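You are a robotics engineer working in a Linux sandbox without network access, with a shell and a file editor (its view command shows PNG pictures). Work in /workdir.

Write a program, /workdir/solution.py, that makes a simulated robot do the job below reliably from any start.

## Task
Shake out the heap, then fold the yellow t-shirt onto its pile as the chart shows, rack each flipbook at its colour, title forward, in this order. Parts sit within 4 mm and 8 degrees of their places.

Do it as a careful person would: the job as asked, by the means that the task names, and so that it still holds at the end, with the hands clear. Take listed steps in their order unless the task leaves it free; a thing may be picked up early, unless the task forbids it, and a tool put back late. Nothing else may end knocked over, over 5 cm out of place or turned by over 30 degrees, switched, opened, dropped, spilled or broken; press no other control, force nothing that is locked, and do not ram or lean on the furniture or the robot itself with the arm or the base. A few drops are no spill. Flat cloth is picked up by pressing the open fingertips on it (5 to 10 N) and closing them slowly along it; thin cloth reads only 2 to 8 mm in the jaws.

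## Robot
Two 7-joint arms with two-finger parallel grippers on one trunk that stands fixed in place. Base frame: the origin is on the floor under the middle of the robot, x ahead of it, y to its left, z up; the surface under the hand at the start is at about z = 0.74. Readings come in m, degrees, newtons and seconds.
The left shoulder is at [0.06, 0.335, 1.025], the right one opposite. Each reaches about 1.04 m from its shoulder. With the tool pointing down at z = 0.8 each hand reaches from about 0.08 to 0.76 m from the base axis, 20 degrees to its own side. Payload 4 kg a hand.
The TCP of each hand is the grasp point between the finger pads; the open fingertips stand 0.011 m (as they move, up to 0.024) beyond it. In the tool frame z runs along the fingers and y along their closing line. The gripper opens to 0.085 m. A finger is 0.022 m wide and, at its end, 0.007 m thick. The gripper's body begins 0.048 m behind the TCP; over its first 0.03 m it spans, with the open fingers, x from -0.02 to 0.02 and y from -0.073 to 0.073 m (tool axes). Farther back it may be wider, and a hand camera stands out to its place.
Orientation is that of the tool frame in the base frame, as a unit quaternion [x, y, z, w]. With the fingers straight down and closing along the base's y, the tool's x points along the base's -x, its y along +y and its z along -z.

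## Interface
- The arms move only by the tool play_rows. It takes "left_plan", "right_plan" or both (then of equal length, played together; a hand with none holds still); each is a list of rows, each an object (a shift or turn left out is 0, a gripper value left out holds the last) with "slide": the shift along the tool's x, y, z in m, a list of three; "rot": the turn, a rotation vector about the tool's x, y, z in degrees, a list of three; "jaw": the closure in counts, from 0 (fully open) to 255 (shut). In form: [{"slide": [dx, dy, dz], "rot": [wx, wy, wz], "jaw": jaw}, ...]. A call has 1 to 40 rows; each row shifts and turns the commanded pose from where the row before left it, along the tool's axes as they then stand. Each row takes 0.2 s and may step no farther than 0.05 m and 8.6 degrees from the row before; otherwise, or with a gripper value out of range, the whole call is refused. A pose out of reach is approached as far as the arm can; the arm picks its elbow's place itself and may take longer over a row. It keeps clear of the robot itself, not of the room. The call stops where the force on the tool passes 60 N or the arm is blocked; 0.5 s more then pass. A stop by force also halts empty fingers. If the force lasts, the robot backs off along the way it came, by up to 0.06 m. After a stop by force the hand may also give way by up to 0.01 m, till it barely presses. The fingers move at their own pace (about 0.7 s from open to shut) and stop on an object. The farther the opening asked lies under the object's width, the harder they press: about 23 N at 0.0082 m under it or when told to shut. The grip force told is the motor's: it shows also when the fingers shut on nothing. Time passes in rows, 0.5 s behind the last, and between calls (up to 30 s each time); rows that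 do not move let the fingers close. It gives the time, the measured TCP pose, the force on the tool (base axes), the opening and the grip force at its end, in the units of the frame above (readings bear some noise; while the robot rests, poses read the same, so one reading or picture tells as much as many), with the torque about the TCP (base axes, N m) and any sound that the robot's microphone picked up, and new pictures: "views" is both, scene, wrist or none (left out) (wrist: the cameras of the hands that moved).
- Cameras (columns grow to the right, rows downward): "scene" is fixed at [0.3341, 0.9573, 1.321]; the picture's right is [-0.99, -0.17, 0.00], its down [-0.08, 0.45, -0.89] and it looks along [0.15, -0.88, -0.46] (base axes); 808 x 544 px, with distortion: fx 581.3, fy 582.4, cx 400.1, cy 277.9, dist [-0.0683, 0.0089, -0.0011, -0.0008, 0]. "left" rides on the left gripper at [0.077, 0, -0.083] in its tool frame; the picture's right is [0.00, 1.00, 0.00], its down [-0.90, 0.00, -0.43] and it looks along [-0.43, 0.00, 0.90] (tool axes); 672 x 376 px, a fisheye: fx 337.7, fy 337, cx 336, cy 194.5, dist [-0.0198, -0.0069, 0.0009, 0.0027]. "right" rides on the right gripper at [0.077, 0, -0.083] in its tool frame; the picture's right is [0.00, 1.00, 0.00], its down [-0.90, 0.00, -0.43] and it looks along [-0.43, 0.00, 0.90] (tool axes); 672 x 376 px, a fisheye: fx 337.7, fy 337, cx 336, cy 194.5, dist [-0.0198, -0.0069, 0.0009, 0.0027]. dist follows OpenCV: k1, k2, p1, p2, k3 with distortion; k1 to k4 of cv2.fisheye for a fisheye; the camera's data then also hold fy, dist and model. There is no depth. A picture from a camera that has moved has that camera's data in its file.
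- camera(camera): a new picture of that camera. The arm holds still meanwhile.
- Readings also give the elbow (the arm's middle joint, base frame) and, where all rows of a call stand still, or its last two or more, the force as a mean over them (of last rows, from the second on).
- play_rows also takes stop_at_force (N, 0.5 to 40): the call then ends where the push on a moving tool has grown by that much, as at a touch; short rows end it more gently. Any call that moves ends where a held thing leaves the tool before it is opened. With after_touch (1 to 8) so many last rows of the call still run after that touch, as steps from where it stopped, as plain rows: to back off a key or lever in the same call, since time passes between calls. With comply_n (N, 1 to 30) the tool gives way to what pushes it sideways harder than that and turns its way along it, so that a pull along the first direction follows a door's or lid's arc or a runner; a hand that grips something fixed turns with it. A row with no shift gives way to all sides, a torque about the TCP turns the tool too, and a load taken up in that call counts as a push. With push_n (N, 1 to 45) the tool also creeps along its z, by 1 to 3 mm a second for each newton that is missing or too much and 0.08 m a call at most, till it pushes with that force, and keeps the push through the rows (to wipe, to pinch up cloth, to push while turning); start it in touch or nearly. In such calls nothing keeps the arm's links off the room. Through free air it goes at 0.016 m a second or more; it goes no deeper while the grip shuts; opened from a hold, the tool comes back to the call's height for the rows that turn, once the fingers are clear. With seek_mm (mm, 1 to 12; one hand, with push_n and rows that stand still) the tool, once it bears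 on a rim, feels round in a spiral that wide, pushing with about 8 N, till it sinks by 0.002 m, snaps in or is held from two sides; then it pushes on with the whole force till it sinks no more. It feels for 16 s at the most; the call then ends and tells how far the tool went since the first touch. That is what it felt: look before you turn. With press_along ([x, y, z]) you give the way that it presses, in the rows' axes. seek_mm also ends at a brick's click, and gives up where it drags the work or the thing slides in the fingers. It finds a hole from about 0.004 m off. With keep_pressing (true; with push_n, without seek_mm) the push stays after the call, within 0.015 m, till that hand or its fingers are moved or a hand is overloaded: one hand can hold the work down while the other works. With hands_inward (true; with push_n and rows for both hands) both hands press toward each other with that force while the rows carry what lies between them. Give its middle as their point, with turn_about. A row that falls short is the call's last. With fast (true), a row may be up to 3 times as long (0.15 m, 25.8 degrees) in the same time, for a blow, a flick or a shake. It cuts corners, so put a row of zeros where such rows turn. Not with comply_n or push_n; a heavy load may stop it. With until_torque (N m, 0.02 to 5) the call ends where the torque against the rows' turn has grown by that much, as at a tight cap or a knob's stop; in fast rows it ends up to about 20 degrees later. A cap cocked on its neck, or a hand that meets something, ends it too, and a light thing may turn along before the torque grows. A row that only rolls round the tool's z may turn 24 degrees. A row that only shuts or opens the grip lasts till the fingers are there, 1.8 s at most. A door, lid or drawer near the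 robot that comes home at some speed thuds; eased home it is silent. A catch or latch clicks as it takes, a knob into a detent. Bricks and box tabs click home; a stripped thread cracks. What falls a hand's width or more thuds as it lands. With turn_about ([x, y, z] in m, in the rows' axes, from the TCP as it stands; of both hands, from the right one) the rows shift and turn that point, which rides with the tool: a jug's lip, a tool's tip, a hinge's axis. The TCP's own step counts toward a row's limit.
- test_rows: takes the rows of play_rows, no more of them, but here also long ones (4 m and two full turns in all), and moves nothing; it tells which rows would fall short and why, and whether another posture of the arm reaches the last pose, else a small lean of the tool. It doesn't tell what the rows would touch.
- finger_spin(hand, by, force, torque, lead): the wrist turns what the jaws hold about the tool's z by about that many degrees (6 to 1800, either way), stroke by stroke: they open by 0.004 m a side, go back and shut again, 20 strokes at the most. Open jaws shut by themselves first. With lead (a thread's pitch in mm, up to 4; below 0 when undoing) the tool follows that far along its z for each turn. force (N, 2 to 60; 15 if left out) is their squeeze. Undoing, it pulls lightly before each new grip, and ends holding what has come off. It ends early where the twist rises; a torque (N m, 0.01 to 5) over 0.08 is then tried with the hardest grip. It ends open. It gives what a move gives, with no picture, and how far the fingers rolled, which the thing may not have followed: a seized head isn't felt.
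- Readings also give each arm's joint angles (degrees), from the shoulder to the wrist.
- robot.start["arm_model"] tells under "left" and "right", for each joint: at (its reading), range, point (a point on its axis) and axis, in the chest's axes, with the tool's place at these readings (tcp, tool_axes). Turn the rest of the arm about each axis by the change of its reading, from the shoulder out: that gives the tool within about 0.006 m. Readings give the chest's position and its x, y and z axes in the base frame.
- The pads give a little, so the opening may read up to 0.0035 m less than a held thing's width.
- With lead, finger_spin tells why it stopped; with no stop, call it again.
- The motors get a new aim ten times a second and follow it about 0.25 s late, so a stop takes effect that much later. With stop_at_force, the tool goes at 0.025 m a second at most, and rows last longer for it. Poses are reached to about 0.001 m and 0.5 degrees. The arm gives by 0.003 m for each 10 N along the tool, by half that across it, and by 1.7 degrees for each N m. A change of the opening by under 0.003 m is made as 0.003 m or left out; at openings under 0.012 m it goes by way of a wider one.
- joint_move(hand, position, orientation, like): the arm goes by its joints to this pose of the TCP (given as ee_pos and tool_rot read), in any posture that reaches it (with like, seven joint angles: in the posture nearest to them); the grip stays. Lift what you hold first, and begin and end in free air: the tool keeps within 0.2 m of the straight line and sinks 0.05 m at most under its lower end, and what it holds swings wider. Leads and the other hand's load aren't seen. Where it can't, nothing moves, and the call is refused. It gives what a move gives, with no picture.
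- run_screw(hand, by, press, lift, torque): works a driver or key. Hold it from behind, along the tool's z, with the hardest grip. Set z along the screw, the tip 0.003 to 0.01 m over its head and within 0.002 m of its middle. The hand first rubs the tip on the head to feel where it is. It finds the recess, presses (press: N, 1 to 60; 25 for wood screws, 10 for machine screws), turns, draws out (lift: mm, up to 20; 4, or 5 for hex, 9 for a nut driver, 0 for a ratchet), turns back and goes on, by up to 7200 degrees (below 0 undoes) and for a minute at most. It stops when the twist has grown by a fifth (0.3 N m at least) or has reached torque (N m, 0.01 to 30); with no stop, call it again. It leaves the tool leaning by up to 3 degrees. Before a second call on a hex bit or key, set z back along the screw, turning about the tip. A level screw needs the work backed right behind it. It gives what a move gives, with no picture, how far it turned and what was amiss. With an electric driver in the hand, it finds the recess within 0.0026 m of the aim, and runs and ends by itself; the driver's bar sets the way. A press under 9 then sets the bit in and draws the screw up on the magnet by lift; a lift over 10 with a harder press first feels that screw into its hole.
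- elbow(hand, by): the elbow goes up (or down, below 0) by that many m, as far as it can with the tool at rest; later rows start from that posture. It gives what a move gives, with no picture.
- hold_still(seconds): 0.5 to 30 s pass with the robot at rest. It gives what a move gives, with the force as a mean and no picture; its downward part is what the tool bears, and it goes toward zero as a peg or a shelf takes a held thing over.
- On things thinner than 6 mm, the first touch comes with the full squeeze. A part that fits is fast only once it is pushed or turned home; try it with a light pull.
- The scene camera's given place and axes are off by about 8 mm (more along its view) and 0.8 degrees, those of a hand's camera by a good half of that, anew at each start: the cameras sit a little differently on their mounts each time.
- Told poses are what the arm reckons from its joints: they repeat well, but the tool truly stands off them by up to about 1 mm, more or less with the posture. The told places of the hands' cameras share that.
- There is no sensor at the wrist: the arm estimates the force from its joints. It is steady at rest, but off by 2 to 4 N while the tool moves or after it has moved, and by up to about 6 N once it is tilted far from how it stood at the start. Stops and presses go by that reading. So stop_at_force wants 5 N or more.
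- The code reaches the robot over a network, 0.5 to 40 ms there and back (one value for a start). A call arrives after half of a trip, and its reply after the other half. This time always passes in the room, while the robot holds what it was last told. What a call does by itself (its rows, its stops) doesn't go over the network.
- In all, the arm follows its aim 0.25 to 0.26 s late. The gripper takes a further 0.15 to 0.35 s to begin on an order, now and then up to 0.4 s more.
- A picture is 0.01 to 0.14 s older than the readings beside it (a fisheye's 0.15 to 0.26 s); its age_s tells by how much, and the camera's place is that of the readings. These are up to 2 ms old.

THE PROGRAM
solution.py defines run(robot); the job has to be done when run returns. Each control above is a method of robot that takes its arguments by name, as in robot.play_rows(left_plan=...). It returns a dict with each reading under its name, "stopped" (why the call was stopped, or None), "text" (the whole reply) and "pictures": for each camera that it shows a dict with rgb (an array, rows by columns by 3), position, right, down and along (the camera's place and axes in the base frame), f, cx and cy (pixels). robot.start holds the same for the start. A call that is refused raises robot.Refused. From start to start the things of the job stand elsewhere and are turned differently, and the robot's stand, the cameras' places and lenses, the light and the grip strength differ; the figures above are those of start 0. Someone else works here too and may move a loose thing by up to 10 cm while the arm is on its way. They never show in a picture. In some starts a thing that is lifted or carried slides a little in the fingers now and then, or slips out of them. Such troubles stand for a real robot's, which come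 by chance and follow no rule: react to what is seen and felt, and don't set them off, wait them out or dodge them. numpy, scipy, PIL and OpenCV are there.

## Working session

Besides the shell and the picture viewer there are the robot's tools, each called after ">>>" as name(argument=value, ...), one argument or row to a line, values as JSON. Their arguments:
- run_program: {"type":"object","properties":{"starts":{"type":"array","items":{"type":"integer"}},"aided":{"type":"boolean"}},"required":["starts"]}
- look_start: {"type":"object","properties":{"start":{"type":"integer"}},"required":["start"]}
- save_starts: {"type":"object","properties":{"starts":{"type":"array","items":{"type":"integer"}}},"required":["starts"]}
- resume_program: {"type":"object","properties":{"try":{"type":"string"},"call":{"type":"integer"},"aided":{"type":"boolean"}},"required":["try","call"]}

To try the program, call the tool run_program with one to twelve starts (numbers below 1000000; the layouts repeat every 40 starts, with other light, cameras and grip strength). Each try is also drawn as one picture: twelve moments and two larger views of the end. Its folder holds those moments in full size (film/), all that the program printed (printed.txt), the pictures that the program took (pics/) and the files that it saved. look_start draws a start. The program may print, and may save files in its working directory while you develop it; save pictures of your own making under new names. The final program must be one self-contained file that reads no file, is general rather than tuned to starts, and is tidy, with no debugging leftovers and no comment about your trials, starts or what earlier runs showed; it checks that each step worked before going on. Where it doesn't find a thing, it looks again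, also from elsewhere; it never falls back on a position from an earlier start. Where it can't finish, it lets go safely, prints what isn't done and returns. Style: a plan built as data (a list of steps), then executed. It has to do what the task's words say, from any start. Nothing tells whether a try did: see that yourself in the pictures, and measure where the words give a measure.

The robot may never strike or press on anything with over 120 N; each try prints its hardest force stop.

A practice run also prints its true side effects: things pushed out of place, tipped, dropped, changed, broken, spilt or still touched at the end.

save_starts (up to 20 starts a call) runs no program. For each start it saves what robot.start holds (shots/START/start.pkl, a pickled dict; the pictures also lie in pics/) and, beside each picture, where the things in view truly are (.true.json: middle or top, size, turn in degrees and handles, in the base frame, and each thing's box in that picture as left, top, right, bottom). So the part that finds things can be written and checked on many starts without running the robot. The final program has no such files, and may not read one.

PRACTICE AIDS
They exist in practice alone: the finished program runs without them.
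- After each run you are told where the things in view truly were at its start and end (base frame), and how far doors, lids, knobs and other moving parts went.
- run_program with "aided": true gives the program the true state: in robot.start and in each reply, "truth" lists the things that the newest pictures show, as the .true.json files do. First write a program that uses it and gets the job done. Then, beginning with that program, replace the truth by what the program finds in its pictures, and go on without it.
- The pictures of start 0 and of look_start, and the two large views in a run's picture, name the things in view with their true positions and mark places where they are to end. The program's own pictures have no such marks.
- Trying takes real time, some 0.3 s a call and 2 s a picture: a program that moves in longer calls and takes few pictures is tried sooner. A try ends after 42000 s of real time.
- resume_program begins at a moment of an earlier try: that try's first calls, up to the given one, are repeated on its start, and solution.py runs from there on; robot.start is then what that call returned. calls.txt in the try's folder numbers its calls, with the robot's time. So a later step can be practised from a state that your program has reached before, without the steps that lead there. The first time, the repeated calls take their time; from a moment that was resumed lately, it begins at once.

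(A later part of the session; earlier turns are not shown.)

>>> run_program(
  starts=[61,105,107,109,110,116,161,163,164,166,167,168],
  aided=true,
)

```text
start 61: the program ran to its end; ended at 2441 s after 1102 calls; force stops 2, the hardest at 90 N; side effects: none; picture: runs/031_start61/film.png
truly, at the start (base frame, m): yellow t-shirt middle [0.714, -0.437, 0.774], its own corners (two of the hem, then the upper outer ends) [[0.78, -0.417, 0.742], [0.726, -0.432, 0.741], [0.659, -0.356, 0.741], [0.795, -0.498, 0.745]], the middle of its top edge [0.625, -0.459, 0.742], 21% lying open; pocket flipbook middle [0.315, 0.163, 0.801], turned -90.0 degrees; pocket flipbook middle [0.37, 0.247, 0.801], turned -90.0 degrees; pocket flipbook middle [0.26, 0.163, 0.801], turned -90.0 degrees; pocket flipbook middle [0.37, 0.163, 0.801], turned -90.0 degrees; pocket flipbook middle [0.26, 0.247, 0.801], turned -90.0 degrees; pocket flipbook middle [0.315, 0.247, 0.801], turned -90.0 degrees; sales rack middle [0.483, 0.205, 0.781], turned -90.0 degrees; sales rack board middle [0.395, 0.205, 0.75], turned -90.0 degrees; folded yellow t-shirt middle [0.37, -0.462, 0.78], turned -89.0 degrees; folded yellow t-shirt middle [0.38, -0.458, 0.759], turned -92.0 degrees; shirt pile board middle [0.375, -0.457, 0.744], turned -90.0 degrees; folding chart middle [0.87, -0.026, 0.873], turned -75.0 degrees
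truly, at the end (base frame, m): yellow t-shirt middle [0.714, -0.437, 0.774], its own corners (two of the hem, then the upper outer ends) [[0.78, -0.417, 0.742], [0.726, -0.432, 0.741], [0.659, -0.356, 0.741], [0.795, -0.498, 0.745]], the middle of its top edge [0.625, -0.459, 0.742], 21% lying open; pocket flipbook middle [0.344, 0.25, 0.787], turned -85.0 degrees; pocket flipbook middle [0.32, 0.174, 0.777], turned -93.0 degrees; pocket flipbook middle [0.567, 0.246, 0.758], turned -87.0 degrees; pocket flipbook middle [0.566, 0.166, 0.746], turned -90.0 degrees; pocket flipbook middle [0.596, 0.247, 0.746], turned -88.0 degrees; pocket flipbook middle [0.317, 0.229, 0.771], turned -94.0 degrees; sales rack middle [0.419, 0.215, 0.781], turned -88.0 degrees; folded yellow t-shirt middle [0.37, -0.462, 0.78], turned -89.0 degrees; folded yellow t-shirt middle [0.38, -0.458, 0.759], turned -92.0 degrees; shirt pile board middle [0.375, -0.457, 0.744], turned -90.0 degrees; sales rack board middle [0.332, 0.212, 0.75], turned -88.0 degrees; folding chart middle [0.87, -0.026, 0.873], turned -75.0 degrees

start 105: the program ran to its end; ended at 419 s after 224 calls; force stops 0; side effects: none; picture: runs/031_start105/film.png
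truly, at the start (base frame, m): yellow t-shirt middle [0.704, -0.482, 0.774], its own corners (two of the hem, then the upper outer ends) [[0.773, -0.48, 0.742], [0.717, -0.481, 0.741], [0.673, -0.389, 0.741], [0.766, -0.562, 0.745]], the middle of its top edge [0.612, -0.48, 0.742], 21% lying open; pocket flipbook middle [0.315, 0.163, 0.801], turned -90.0 degrees; pocket flipbook middle [0.37, 0.247, 0.801], turned -90.0 degrees; pocket flipbook middle [0.26, 0.163, 0.801], turned -90.0 degrees; pocket flipbook middle [0.37, 0.163, 0.801], turned -90.0 degrees; pocket flipbook middle [0.26, 0.247, 0.801], turned -90.0 degrees; pocket flipbook middle [0.315, 0.247, 0.801], turned -90.0 degrees; sales rack middle [0.483, 0.205, 0.781], turned -90.0 degrees; sales rack board middle [0.395, 0.205, 0.75], turned -90.0 degrees; folding chart middle [0.834, 0.071, 0.873], turned -77.0 degrees
truly, at the end (base frame, m): yellow t-shirt middle [0.704, -0.482, 0.774], its own corners (two of the hem, then the upper outer ends) [[0.773, -0.48, 0.742], [0.717, -0.481, 0.741], [0.673, -0.389, 0.741], [0.766, -0.562, 0.745]], the middle of its top edge [0.612, -0.48, 0.742], 21% lying open; pocket flipbook middle [0.447, 0.243, 0.809], turned -90.0 degrees; pocket flipbook middle [0.448, 0.167, 0.809], turned -90.0 degrees; pocket flipbook middle [0.491, 0.243, 0.829], turned -90.0 degrees; pocket flipbook middle [0.492, 0.167, 0.829], turned -90.0 degrees; pocket flipbook middle [0.536, 0.243, 0.849], turned -90.0 degrees; pocket flipbook middle [0.536, 0.167, 0.849], turned -90.0 degrees; sales rack middle [0.483, 0.205, 0.781], turned -90.0 degrees; sales rack board middle [0.395, 0.205, 0.75], turned -90.0 degrees; folded yellow t-shirt middle [0.404, -0.548, 0.78],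 turned -85.0 degrees; folded yellow t-shirt middle [0.416, -0.54, 0.759], turned -88.0 degrees; shirt pile board middle [0.409, -0.543, 0.744], turned -86.0 degrees; folding chart middle [0.834, 0.071, 0.873], turned -77.0 degrees

start 107: the program ran to its end; ended at 701 s after 363 calls; force stops 0; side effects: none; picture: runs/031_start107/film.png
truly, at the start (base frame, m): yellow t-shirt middle [0.792, -0.355, 0.774], its own corners (two of the hem, then the upper outer ends) [[0.855, -0.326, 0.742], [0.804, -0.349, 0.741], [0.728, -0.281, 0.741], [0.88, -0.405, 0.745]], the middle of its top edge [0.707, -0.387, 0.742], 21% lying open; pocket flipbook middle [0.415, 0.263, 0.801], turned -90.0 degrees; pocket flipbook middle [0.47, 0.347, 0.801], turned -90.0 degrees; pocket flipbook middle [0.36, 0.263, 0.801], turned -90.0 degrees; pocket flipbook middle [0.47, 0.263, 0.801], turned -90.0 degrees; pocket flipbook middle [0.36, 0.347, 0.801], turned -90.0 degrees; pocket flipbook middle [0.415, 0.347, 0.801], turned -90.0 degrees; sales rack middle [0.583, 0.305, 0.781], turned -90.0 degrees; sales rack board middle [0.495, 0.305, 0.75], turned -90.0 degrees; folded yellow t-shirt middle [0.474, -0.409, 0.78], turned -78.0 degrees; folded yellow t-shirt middle [0.484, -0.396, 0.759], turned -81.0 degrees; shirt pile board middle [0.478, -0.403, 0.744], turned -79.0 degrees
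truly, at the end (base frame, m): yellow t-shirt middle [0.792, -0.355, 0.774], its own corners (two of the hem, then the upper outer ends) [[0.855, -0.326, 0.742], [0.804, -0.349, 0.741], [0.728, -0.281, 0.741], [0.88, -0.405, 0.745]], the middle of its top edge [0.707, -0.387, 0.742], 21% lying open; pocket flipbook middle [0.548, 0.343, 0.809], turned -89.0 degrees; pocket flipbook middle [0.548, 0.267, 0.809], turned -90.0 degrees; pocket flipbook middle [0.592, 0.343, 0.829], turned -90.0 degrees; pocket flipbook middle [0.592, 0.266, 0.829], turned -90.0 degrees; pocket flipbook middle [0.635, 0.343, 0.849], turned -90.0 degrees; pocket flipbook middle [0.464, 0.313, 0.767], turned -88.0 degrees; sales rack middle [0.584, 0.305, 0.781], turned -90.0 degrees; sales rack board middle [0.495, 0.305, 0.75], turned -90.0 degrees; folded yellow t-shirt middle [0.474, -0.409, 0.78], turned -78.0 degrees; folded yellow t-shirt middle [0.484, -0.396, 0.759], turned -81.0 degrees; shirt pile board middle [0.478, -0.403, 0.744], turned -79.0 degrees

start 109: the program ran to its end; ended at 680 s after 345 calls; force stops 0; side effects: none; picture: runs/031_start109/film.png
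truly, at the start (base frame, m): yellow t-shirt middle [0.775, -0.456, 0.774], its own corners (two of the hem, then the upper outer ends) [[0.844, -0.446, 0.742], [0.788, -0.453, 0.741], [0.733, -0.367, 0.741], [0.846, -0.528, 0.745]], the middle of its top edge [0.684, -0.464, 0.742], 21% lying open; pocket flipbook middle [0.415, 0.163, 0.801], turned -90.0 degrees; pocket flipbook middle [0.47, 0.247, 0.801], turned -90.0 degrees; pocket flipbook middle [0.36, 0.163, 0.801], turned -90.0 degrees; pocket flipbook middle [0.47, 0.163, 0.801], turned -90.0 degrees; pocket flipbook middle [0.36, 0.247, 0.801], turned -90.0 degrees; pocket flipbook middle [0.415, 0.247, 0.801], turned -90.0 degrees; sales rack board middle [0.495, 0.205, 0.75], turned -90.0 degrees; sales rack middle [0.583, 0.205, 0.781], turned -90.0 degrees; folded yellow t-shirt middle [0.472, -0.521, 0.78], turned -81.0 degrees
truly, at the end (base frame, m): yellow t-shirt middle [0.775, -0.456, 0.774], its own corners (two of the hem, then the upper outer ends) [[0.844, -0.446, 0.742], [0.788, -0.453, 0.741], [0.733, -0.367, 0.741], [0.846, -0.528, 0.745]], the middle of its top edge [0.684, -0.464, 0.742], 21% lying open; pocket flipbook middle [0.548, 0.244, 0.809], turned -90.0 degrees; pocket flipbook middle [0.548, 0.168, 0.809], turned -90.0 degrees; pocket flipbook middle [0.591, 0.244, 0.829], turned -90.0 degrees; pocket flipbook middle [0.591, 0.167, 0.829], turned -90.0 degrees; pocket flipbook middle [0.474, 0.249, 0.767], turned -88.0 degrees; pocket flipbook middle [0.635, 0.168, 0.849], turned -89.0 degrees; sales rack middle [0.583, 0.205, 0.781], turned -90.0 degrees; sales rack board middle [0.495, 0.205, 0.75], turned -90.0 degrees; folded yellow t-shirt middle [0.472, -0.521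, 0.78], turned -81.0 degrees; folded yellow t-shirt middle [0.483, -0.509, 0.759], turned -83.0 degrees; shirt pile board middle [0.477, -0.515, 0.744], turned -82.0 degrees

start 110: the program ran to its end; ended at 969 s after 428 calls; force stops 0; side effects: none; picture: runs/031_start110/film.png
truly, at the start (base frame, m): yellow t-shirt middle [0.743, -0.407, 0.774], its own corners (two of the hem, then the upper outer ends) [[0.808, -0.382, 0.742], [0.755, -0.402, 0.741], [0.683, -0.33, 0.741], [0.828, -0.462, 0.745]], the middle of its top edge [0.656, -0.435, 0.742], 21% lying open; pocket flipbook middle [0.365, 0.213, 0.801], turned -90.0 degrees; pocket flipbook middle [0.42, 0.297, 0.801], turned -90.0 degrees; pocket flipbook middle [0.31, 0.213, 0.801], turned -90.0 degrees; pocket flipbook middle [0.42, 0.213, 0.801], turned -90.0 degrees; pocket flipbook middle [0.31, 0.297, 0.801], turned -90.0 degrees; pocket flipbook middle [0.365, 0.297, 0.801], turned -90.0 degrees; sales rack board middle [0.445, 0.255, 0.75], turned -90.0 degrees; sales rack middle [0.533, 0.255, 0.781], turned -90.0 degrees; folded yellow t-shirt middle [0.444, -0.491, 0.78], turned -97.0 degrees
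truly, at the end (base frame, m): yellow t-shirt middle [0.743, -0.407, 0.774], its own corners (two of the hem, then the upper outer ends) [[0.808, -0.382, 0.742], [0.755, -0.402, 0.741], [0.683, -0.33, 0.741], [0.828, -0.462, 0.745]], the middle of its top edge [0.656, -0.435, 0.742], 21% lying open; pocket flipbook middle [0.497, 0.293, 0.809], turned -90.0 degrees; pocket flipbook middle [0.497, 0.217, 0.809], turned -89.0 degrees; pocket flipbook middle [0.652, 0.306, 0.754], turned -90.0 degrees; pocket flipbook middle [0.541, 0.217, 0.829], turned -90.0 degrees; pocket flipbook middle [0.586, 0.293, 0.849], turned -90.0 degrees; pocket flipbook middle [0.42, 0.257, 0.767], turned -90.0 degrees; sales rack middle [0.533, 0.255, 0.781], turned -90.0 degrees; sales rack board middle [0.445, 0.255, 0.75], turned -90.0 degrees; folded yellow t-shirt middle [0.444, -0.491, 0.78], turned -97.0 degrees; folded yellow t-shirt middle [0.454, -0.495, 0.759], turned -100.0 degrees; shirt pile board middle [0.449, -0.487, 0.744], turned -98.0 degrees

start 116: the program ran to its end; ended at 1142 s after 577 calls; force stops 0; side effects: none; picture: runs/031_start116/film.png
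truly, at the start (base frame, m): yellow t-shirt middle [0.794, -0.391, 0.774], its own corners (two of the hem, then the upper outer ends) [[0.862, -0.376, 0.742], [0.807, -0.387, 0.741], [0.747, -0.305, 0.741], [0.869, -0.458, 0.745]], the middle of its top edge [0.704, -0.404, 0.742], 21% lying open; pocket flipbook middle [0.415, 0.263, 0.801], turned -90.0 degrees; pocket flipbook middle [0.47, 0.347, 0.801], turned -90.0 degrees; pocket flipbook middle [0.36, 0.263, 0.801], turned -90.0 degrees; pocket flipbook middle [0.47, 0.263, 0.801], turned -90.0 degrees; pocket flipbook middle [0.36, 0.347, 0.801], turned -90.0 degrees; pocket flipbook middle [0.415, 0.347, 0.801], turned -90.0 degrees; sales rack board middle [0.495, 0.305, 0.75], turned -90.0 degrees; sales rack middle [0.583, 0.305, 0.781], turned -90.0 degrees; folded yellow t-shirt middle [0.472, -0.39, 0.78], turned -100.0 degrees; folded yellow t-shirt middle [0.482, -0.393, 0.759], turned -103.0 degrees; shirt pile board middle [0.478, -0.386, 0.744], turned -101.0 degrees
truly, at the end (base frame, m): yellow t-shirt middle [0.794, -0.391, 0.774], its own corners (two of the hem, then the upper outer ends) [[0.862, -0.376, 0.742], [0.807, -0.387, 0.741], [0.747, -0.305, 0.741], [0.869, -0.458, 0.745]], the middle of its top edge [0.704, -0.404, 0.742], 21% lying open; pocket flipbook middle [0.547, 0.343, 0.809], turned -91.0 degrees; pocket flipbook middle [0.634, 0.267, 0.849], turned -90.0 degrees; pocket flipbook middle [0.415, 0.194, 0.78], turned 90.0 degrees; pocket flipbook middle [0.577, 0.266, 0.828], turned -90.0 degrees; pocket flipbook middle [0.635, 0.344, 0.849], turned -90.0 degrees; pocket flipbook middle [0.6, 0.267, 0.835], turned -90.0 degrees; sales rack middle [0.583, 0.305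, 0.781], turned -90.0 degrees; sales rack board middle [0.495, 0.305, 0.75], turned -90.0 degrees; folded yellow t-shirt middle [0.472, -0.39, 0.78], turned -100.0 degrees; folded yellow t-shirt middle [0.482, -0.393, 0.759], turned -103.0 degrees; shirt pile board middle [0.478, -0.386, 0.744], turned -101.0 degrees

start 161: the program ran to its end; ended at 857 s after 404 calls; force stops 0; side effects: none; picture: runs/031_start161/film.png
truly, at the start (base frame, m): yellow t-shirt middle [0.913, -0.327, 0.774], its own corners (two of the hem, then the upper outer ends) [[0.98, -0.343, 0.742], [0.926, -0.33, 0.741], [0.908, -0.229, 0.741], [0.952, -0.421, 0.745]], the middle of its top edge [0.825, -0.301, 0.742], 21% lying open; pocket flipbook middle [0.515, 0.313, 0.801], turned -90.0 degrees; pocket flipbook middle [0.57, 0.397, 0.801], turned -90.0 degrees; pocket flipbook middle [0.46, 0.313, 0.801], turned -90.0 degrees; pocket flipbook middle [0.57, 0.313, 0.801], turned -90.0 degrees; pocket flipbook middle [0.46, 0.397, 0.801], turned -90.0 degrees; pocket flipbook middle [0.515, 0.397, 0.801], turned -90.0 degrees; sales rack board middle [0.595, 0.355, 0.75], turned -90.0 degrees; sales rack middle [0.683, 0.355, 0.781], turned -90.0 degrees; folded yellow t-shirt middle [0.569, -0.35, 0.78], turned -96.0 degrees; folded yellow t-shirt middle [0.579, -0.353, 0.759], turned -99.0 degrees; shirt pile board middle [0.575, -0.346, 0.744], turned -98.0 degrees
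truly, at the end (base frame, m): yellow t-shirt middle [0.913, -0.327, 0.774], its own corners (two of the hem, then the upper outer ends) [[0.98, -0.343, 0.742], [0.926, -0.33, 0.741], [0.908, -0.229, 0.741], [0.952, -0.421, 0.745]], the middle of its top edge [0.825, -0.301, 0.742], 21% lying open; pocket flipbook middle [0.647, 0.393, 0.809], turned -90.0 degrees; pocket flipbook middle [0.648, 0.318, 0.809], turned -90.0 degrees; pocket flipbook middle [0.575, 0.42, 0.767], turned 141.0 degrees; pocket flipbook middle [0.687, 0.317, 0.829], turned -90.0 degrees; pocket flipbook middle [0.736, 0.393, 0.849], turned -90.0 degrees; pocket flipbook middle [0.838, 0.377, 0.746], turned -57.0 degrees; sales rack middle [0.683, 0.355, 0.781], turned -90.0 degrees; sales rack board middle [0.595, 0.355, 0.75], turned -90.0 degrees; folded yellow t-shirt middle [0.569, -0.35, 0.78], turned -96.0 degrees; folded yellow t-shirt middle [0.579, -0.353, 0.759], turned -99.0 degrees; shirt pile board middle [0.575, -0.346, 0.744], turned -98.0 degrees

start 163: the program ran to its end; ended at 881 s after 404 calls; force stops 0; side effects: none; picture: runs/031_start163/film.png
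truly, at the start (base frame, m): yellow t-shirt middle [0.831, -0.368, 0.774], its own corners (two of the hem, then the upper outer ends) [[0.9, -0.361, 0.742], [0.844, -0.366, 0.741], [0.794, -0.277, 0.741], [0.898, -0.443, 0.745]], the middle of its top edge [0.74, -0.371, 0.742], 21% lying open; pocket flipbook middle [0.415, 0.263, 0.801], turned -90.0 degrees; pocket flipbook middle [0.47, 0.347, 0.801], turned -90.0 degrees; pocket flipbook middle [0.36, 0.263, 0.801], turned -90.0 degrees; pocket flipbook middle [0.47, 0.263, 0.801], turned -90.0 degrees; pocket flipbook middle [0.36, 0.347, 0.801], turned -90.0 degrees; pocket flipbook middle [0.415, 0.347, 0.801], turned -90.0 degrees; sales rack board middle [0.495, 0.305, 0.75], turned -90.0 degrees; sales rack middle [0.583, 0.305, 0.781], turned -90.0 degrees
truly, at the end (base frame, m): yellow t-shirt middle [0.831, -0.368, 0.774], its own corners (two of the hem, then the upper outer ends) [[0.9, -0.361, 0.742], [0.844, -0.366, 0.741], [0.794, -0.277, 0.741], [0.898, -0.443, 0.745]], the middle of its top edge [0.74, -0.371, 0.742], 21% lying open; pocket flipbook middle [0.548, 0.343, 0.809], turned -90.0 degrees; pocket flipbook middle [0.532, 0.267, 0.778], turned -94.0 degrees; pocket flipbook middle [0.592, 0.342, 0.829], turned -90.0 degrees; pocket flipbook middle [0.592, 0.267, 0.829], turned -90.0 degrees; pocket flipbook middle [0.405, 0.409, 0.76], turned -4.0 degrees; pocket flipbook middle [0.635, 0.266, 0.849], turned -90.0 degrees; sales rack middle [0.583, 0.305, 0.781], turned -90.0 degrees; sales rack board middle [0.495, 0.305, 0.75], turned -90.0 degrees; folded yellow t-shirt middle [0.461, -0.468, 0.78], turned -87.0 degrees; folded yellow t-shirt middle [0.472, -0.462, 0.759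], turned -89.0 degrees; shirt pile board middle [0.466, -0.463, 0.744], turned -88.0 degrees

start 164: the program ran to its end; ended at 822 s after 420 calls; force stops 0; side effects: none; picture: runs/031_start164/film.png
truly, at the start (base frame, m): yellow t-shirt middle [0.754, -0.478, 0.774], its own corners (two of the hem, then the upper outer ends) [[0.823, -0.477, 0.742], [0.767, -0.477, 0.741], [0.725, -0.385, 0.741], [0.814, -0.559, 0.745]], the middle of its top edge [0.662, -0.474, 0.742], 21% lying open; pocket flipbook middle [0.365, 0.163, 0.801], turned -90.0 degrees; pocket flipbook middle [0.42, 0.247, 0.801], turned -90.0 degrees; pocket flipbook middle [0.31, 0.163, 0.801], turned -90.0 degrees; pocket flipbook middle [0.42, 0.163, 0.801], turned -90.0 degrees; pocket flipbook middle [0.31, 0.247, 0.801], turned -90.0 degrees; pocket flipbook middle [0.365, 0.247, 0.801], turned -90.0 degrees; sales rack board middle [0.445, 0.205, 0.75], turned -90.0 degrees; sales rack middle [0.533, 0.205, 0.781], turned -90.0 degrees; folded yellow t-shirt middle [0.423, -0.514, 0.78], turned -90.0 degrees
truly, at the end (base frame, m): yellow t-shirt middle [0.754, -0.478, 0.774], its own corners (two of the hem, then the upper outer ends) [[0.823, -0.477, 0.742], [0.767, -0.477, 0.741], [0.725, -0.385, 0.741], [0.814, -0.559, 0.745]], the middle of its top edge [0.662, -0.474, 0.742], 21% lying open; pocket flipbook middle [0.498, 0.244, 0.809], turned -90.0 degrees; pocket flipbook middle [0.497, 0.167, 0.809], turned -91.0 degrees; pocket flipbook middle [0.31, 0.162, 0.801], turned -90.0 degrees; pocket flipbook middle [0.541, 0.167, 0.829], turned -90.0 degrees; pocket flipbook middle [0.585, 0.243, 0.849], turned -90.0 degrees; pocket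 flipbook middle [0.41, 0.212, 0.767], turned -89.0 degrees; sales rack middle [0.533, 0.205, 0.781], turned -90.0 degrees; sales rack board middle [0.445, 0.205, 0.75], turned -90.0 degrees; folded yellow t-shirt middle [0.423, -0.514, 0.78], turned -90.0 degrees; folded yellow t-shirt middle [0.433, -0.511, 0.759], turned -92.0 degrees; shirt pile board middle [0.428, -0.51, 0.744], turned -91.0 degrees

start 166: the program ran to its end; ended at 603 s after 319 calls; force stops 0; side effects: pocket purple on the floor; picture: runs/031_start166/film.png
truly, at the start (base frame, m): yellow t-shirt middle [0.756, -0.337, 0.774], its own corners (two of the hem, then the upper outer ends) [[0.825, -0.34, 0.742], [0.769, -0.337, 0.741], [0.733, -0.242, 0.741], [0.812, -0.422, 0.745]], the middle of its top edge [0.665, -0.327, 0.742], 21% lying open; pocket flipbook middle [0.365, 0.313, 0.801], turned -90.0 degrees; pocket flipbook middle [0.42, 0.397, 0.801], turned -90.0 degrees; pocket flipbook middle [0.31, 0.313, 0.801], turned -90.0 degrees; pocket flipbook middle [0.42, 0.313, 0.801], turned -90.0 degrees; pocket flipbook middle [0.31, 0.397, 0.801], turned -90.0 degrees; pocket flipbook middle [0.365, 0.397, 0.801], turned -90.0 degrees; sales rack middle [0.533, 0.355, 0.781], turned -90.0 degrees; sales rack board middle [0.445, 0.355, 0.75], turned -90.0 degrees; folded yellow t-shirt middle [0.438, -0.358, 0.78], turned -81.0 degrees; folded yellow t-shirt middle [0.449, -0.347, 0.759], turned -84.0 degrees; shirt pile board middle [0.442, -0.353, 0.744], turned -82.0 degrees
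truly, at the end (base frame, m): yellow t-shirt middle [0.756, -0.337, 0.774], its own corners (two of the hem, then the upper outer ends) [[0.825, -0.34, 0.742], [0.769, -0.337, 0.741], [0.733, -0.242, 0.741], [0.812, -0.422, 0.745]], the middle of its top edge [0.665, -0.327, 0.742], 21% lying open; pocket flipbook middle [0.498, 0.393, 0.809], turned -90.0 degrees; pocket flipbook middle [0.498, 0.316, 0.809], turned -91.0 degrees; pocket flipbook middle [0.542, 0.392, 0.829], turned -90.0 degrees; pocket flipbook middle [0.541, 0.316, 0.829], turned -90.0 degrees; pocket flipbook middle [0.585, 0.316, 0.849], turned -90.0 degrees; sales rack middle [0.533, 0.355, 0.781], turned -90.0 degrees; sales rack board middle [0.445, 0.355, 0.75], turned -90.0 degrees; folded yellow t-shirt middle [0.438, -0.358, 0.78], turned -81.0 degrees; folded yellow t-shirt middle [0.449, -0.347, 0.759], turned -84.0 degrees; shirt pile board middle [0.442, -0.353, 0.744], turned -82.0 degrees

start 167: the program ran to its end; ended at 739 s after 400 calls; force stops 0; side effects: pocket green on the floor; picture: runs/031_start167/film.png
truly, at the start (base frame, m): yellow t-shirt middle [0.723, -0.424, 0.774], its own corners (two of the hem, then the upper outer ends) [[0.79, -0.439, 0.742], [0.736, -0.426, 0.741], [0.716, -0.326, 0.741], [0.763, -0.517, 0.745]], the middle of its top edge [0.635, -0.399, 0.742], 21% lying open; pocket flipbook middle [0.365, 0.213, 0.801], turned -90.0 degrees; pocket flipbook middle [0.42, 0.297, 0.801], turned -90.0 degrees; pocket flipbook middle [0.31, 0.213, 0.801], turned -90.0 degrees; pocket flipbook middle [0.42, 0.213, 0.801], turned -90.0 degrees; pocket flipbook middle [0.31, 0.297, 0.801], turned -90.0 degrees;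 pocket flipbook middle [0.365, 0.297, 0.801], turned -90.0 degrees; sales rack board middle [0.445, 0.255, 0.75], turned -90.0 degrees; sales rack middle [0.533, 0.255, 0.781], turned -90.0 degrees; folded yellow t-shirt middle [0.418, -0.429, 0.78], turned -85.0 degrees; folded yellow t-shirt middle [0.43, -0.422, 0.759], turned -88.0 degrees; shirt pile board middle [0.423, -0.424, 0.744], turned -87.0 degrees
truly, at the end (base frame, m): yellow t-shirt middle [0.723, -0.424, 0.774], its own corners (two of the hem, then the upper outer ends) [[0.79, -0.439, 0.742], [0.736, -0.426, 0.741], [0.716, -0.326, 0.741], [0.763, -0.517, 0.745]], the middle of its top edge [0.635, -0.399, 0.742], 21% lying open; pocket flipbook middle [0.498, 0.294, 0.809], turned -90.0 degrees; pocket flipbook middle [0.497, 0.218, 0.809], turned -90.0 degrees; pocket flipbook middle [0.541, 0.218, 0.829], turned -90.0 degrees; pocket flipbook middle [0.585, 0.294, 0.849], turned -91.0 degrees; pocket flipbook middle [0.585, 0.218, 0.849], turned -90.0 degrees; sales rack middle [0.533, 0.255, 0.781], turned -90.0 degrees; sales rack board middle [0.445, 0.255, 0.75], turned -90.0 degrees; folded yellow t-shirt middle [0.418, -0.429, 0.78], turned -85.0 degrees; folded yellow t-shirt middle [0.43, -0.422, 0.759], turned -88.0 degrees; shirt pile board middle [0.423, -0.424, 0.744], turned -87.0 degrees

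start 168: the program ran to its end; ended at 653 s after 311 calls; force stops 0; side effects: none; picture: runs/031_start168/film.png
truly, at the start (base frame, m): yellow t-shirt middle [0.772, -0.417, 0.774], its own corners (two of the hem, then the upper outer ends) [[0.836, -0.391, 0.742], [0.784, -0.411, 0.741], [0.711, -0.34, 0.741], [0.858, -0.471, 0.745]], the middle of its top edge [0.685, -0.445, 0.742], 21% lying open; pocket flipbook middle [0.365, 0.213, 0.801], turned -90.0 degrees; pocket flipbook middle [0.42, 0.297, 0.801], turned -90.0 degrees; pocket flipbook middle [0.31, 0.213, 0.801], turned -90.0 degrees; pocket flipbook middle [0.42, 0.213, 0.801], turned -90.0 degrees; pocket flipbook middle [0.31, 0.297, 0.801], turned -90.0 degrees; pocket flipbook middle [0.365, 0.297, 0.801], turned -90.0 degrees; sales rack middle [0.533, 0.255, 0.781], turned -90.0 degrees; sales rack board middle [0.445, 0.255, 0.75], turned -90.0 degrees; folded yellow t-shirt middle [0.425, -0.449, 0.78], turned -83.0 degrees; folded yellow t-shirt middle [0.436, -0.44, 0.759], turned -85.0 degrees; folding chart middle [0.895, 0.023, 0.873], turned -110.0 degrees; shirt pile board middle [0.429, -0.444, 0.744], turned -84.0 degrees
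truly, at the end (base frame, m): yellow t-shirt middle [0.772, -0.417, 0.774], its own corners (two of the hem, then the upper outer ends) [[0.836, -0.391, 0.742], [0.784, -0.411, 0.741], [0.711, -0.34, 0.741], [0.858, -0.471, 0.745]], the middle of its top edge [0.685, -0.445, 0.742], 21% lying open; pocket flipbook middle [0.498, 0.293, 0.809], turned -90.0 degrees; pocket flipbook middle [0.498, 0.217, 0.809], turned -90.0 degrees; pocket flipbook middle [0.541, 0.293, 0.829], turned -90.0 degrees; pocket flipbook middle [0.541, 0.216, 0.829], turned -90.0 degrees; pocket flipbook middle [0.585, 0.293, 0.849], turned -90.0 degrees; pocket flipbook middle [0.586, 0.217, 0.849], turned -90.0 degrees; sales rack middle [0.533, 0.255, 0.781], turned -90.0 degrees; sales rack board middle [0.445, 0.255, 0.75], turned -90.0 degrees; folded yellow t-shirt middle [0.425, -0.449, 0.78], turned -83.0 degrees; folded yellow t-shirt middle [0.436, -0.44, 0.759], turned -85.0 degrees; shirt pile board middle [0.429, -0.444, 0.744], turned -84.0 degrees
```

```bash
cd /workdir; ls; ls runs | tail -30
```

```text
pics
runs
shots
solution.py
src
start0
tmp
029_start110
029_start111
029_start113
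029_start116
029_start61
029_start79
030_start122
030_start128
030_start135
030_start136
030_start137
030_start139
030_start140
030_start150
030_start151
030_start154
030_start155
030_start157
031_start105
031_start107
031_start109
031_start110
031_start116
031_start161
031_start163
031_start164
031_start166
031_start167
031_start168
031_start61
```

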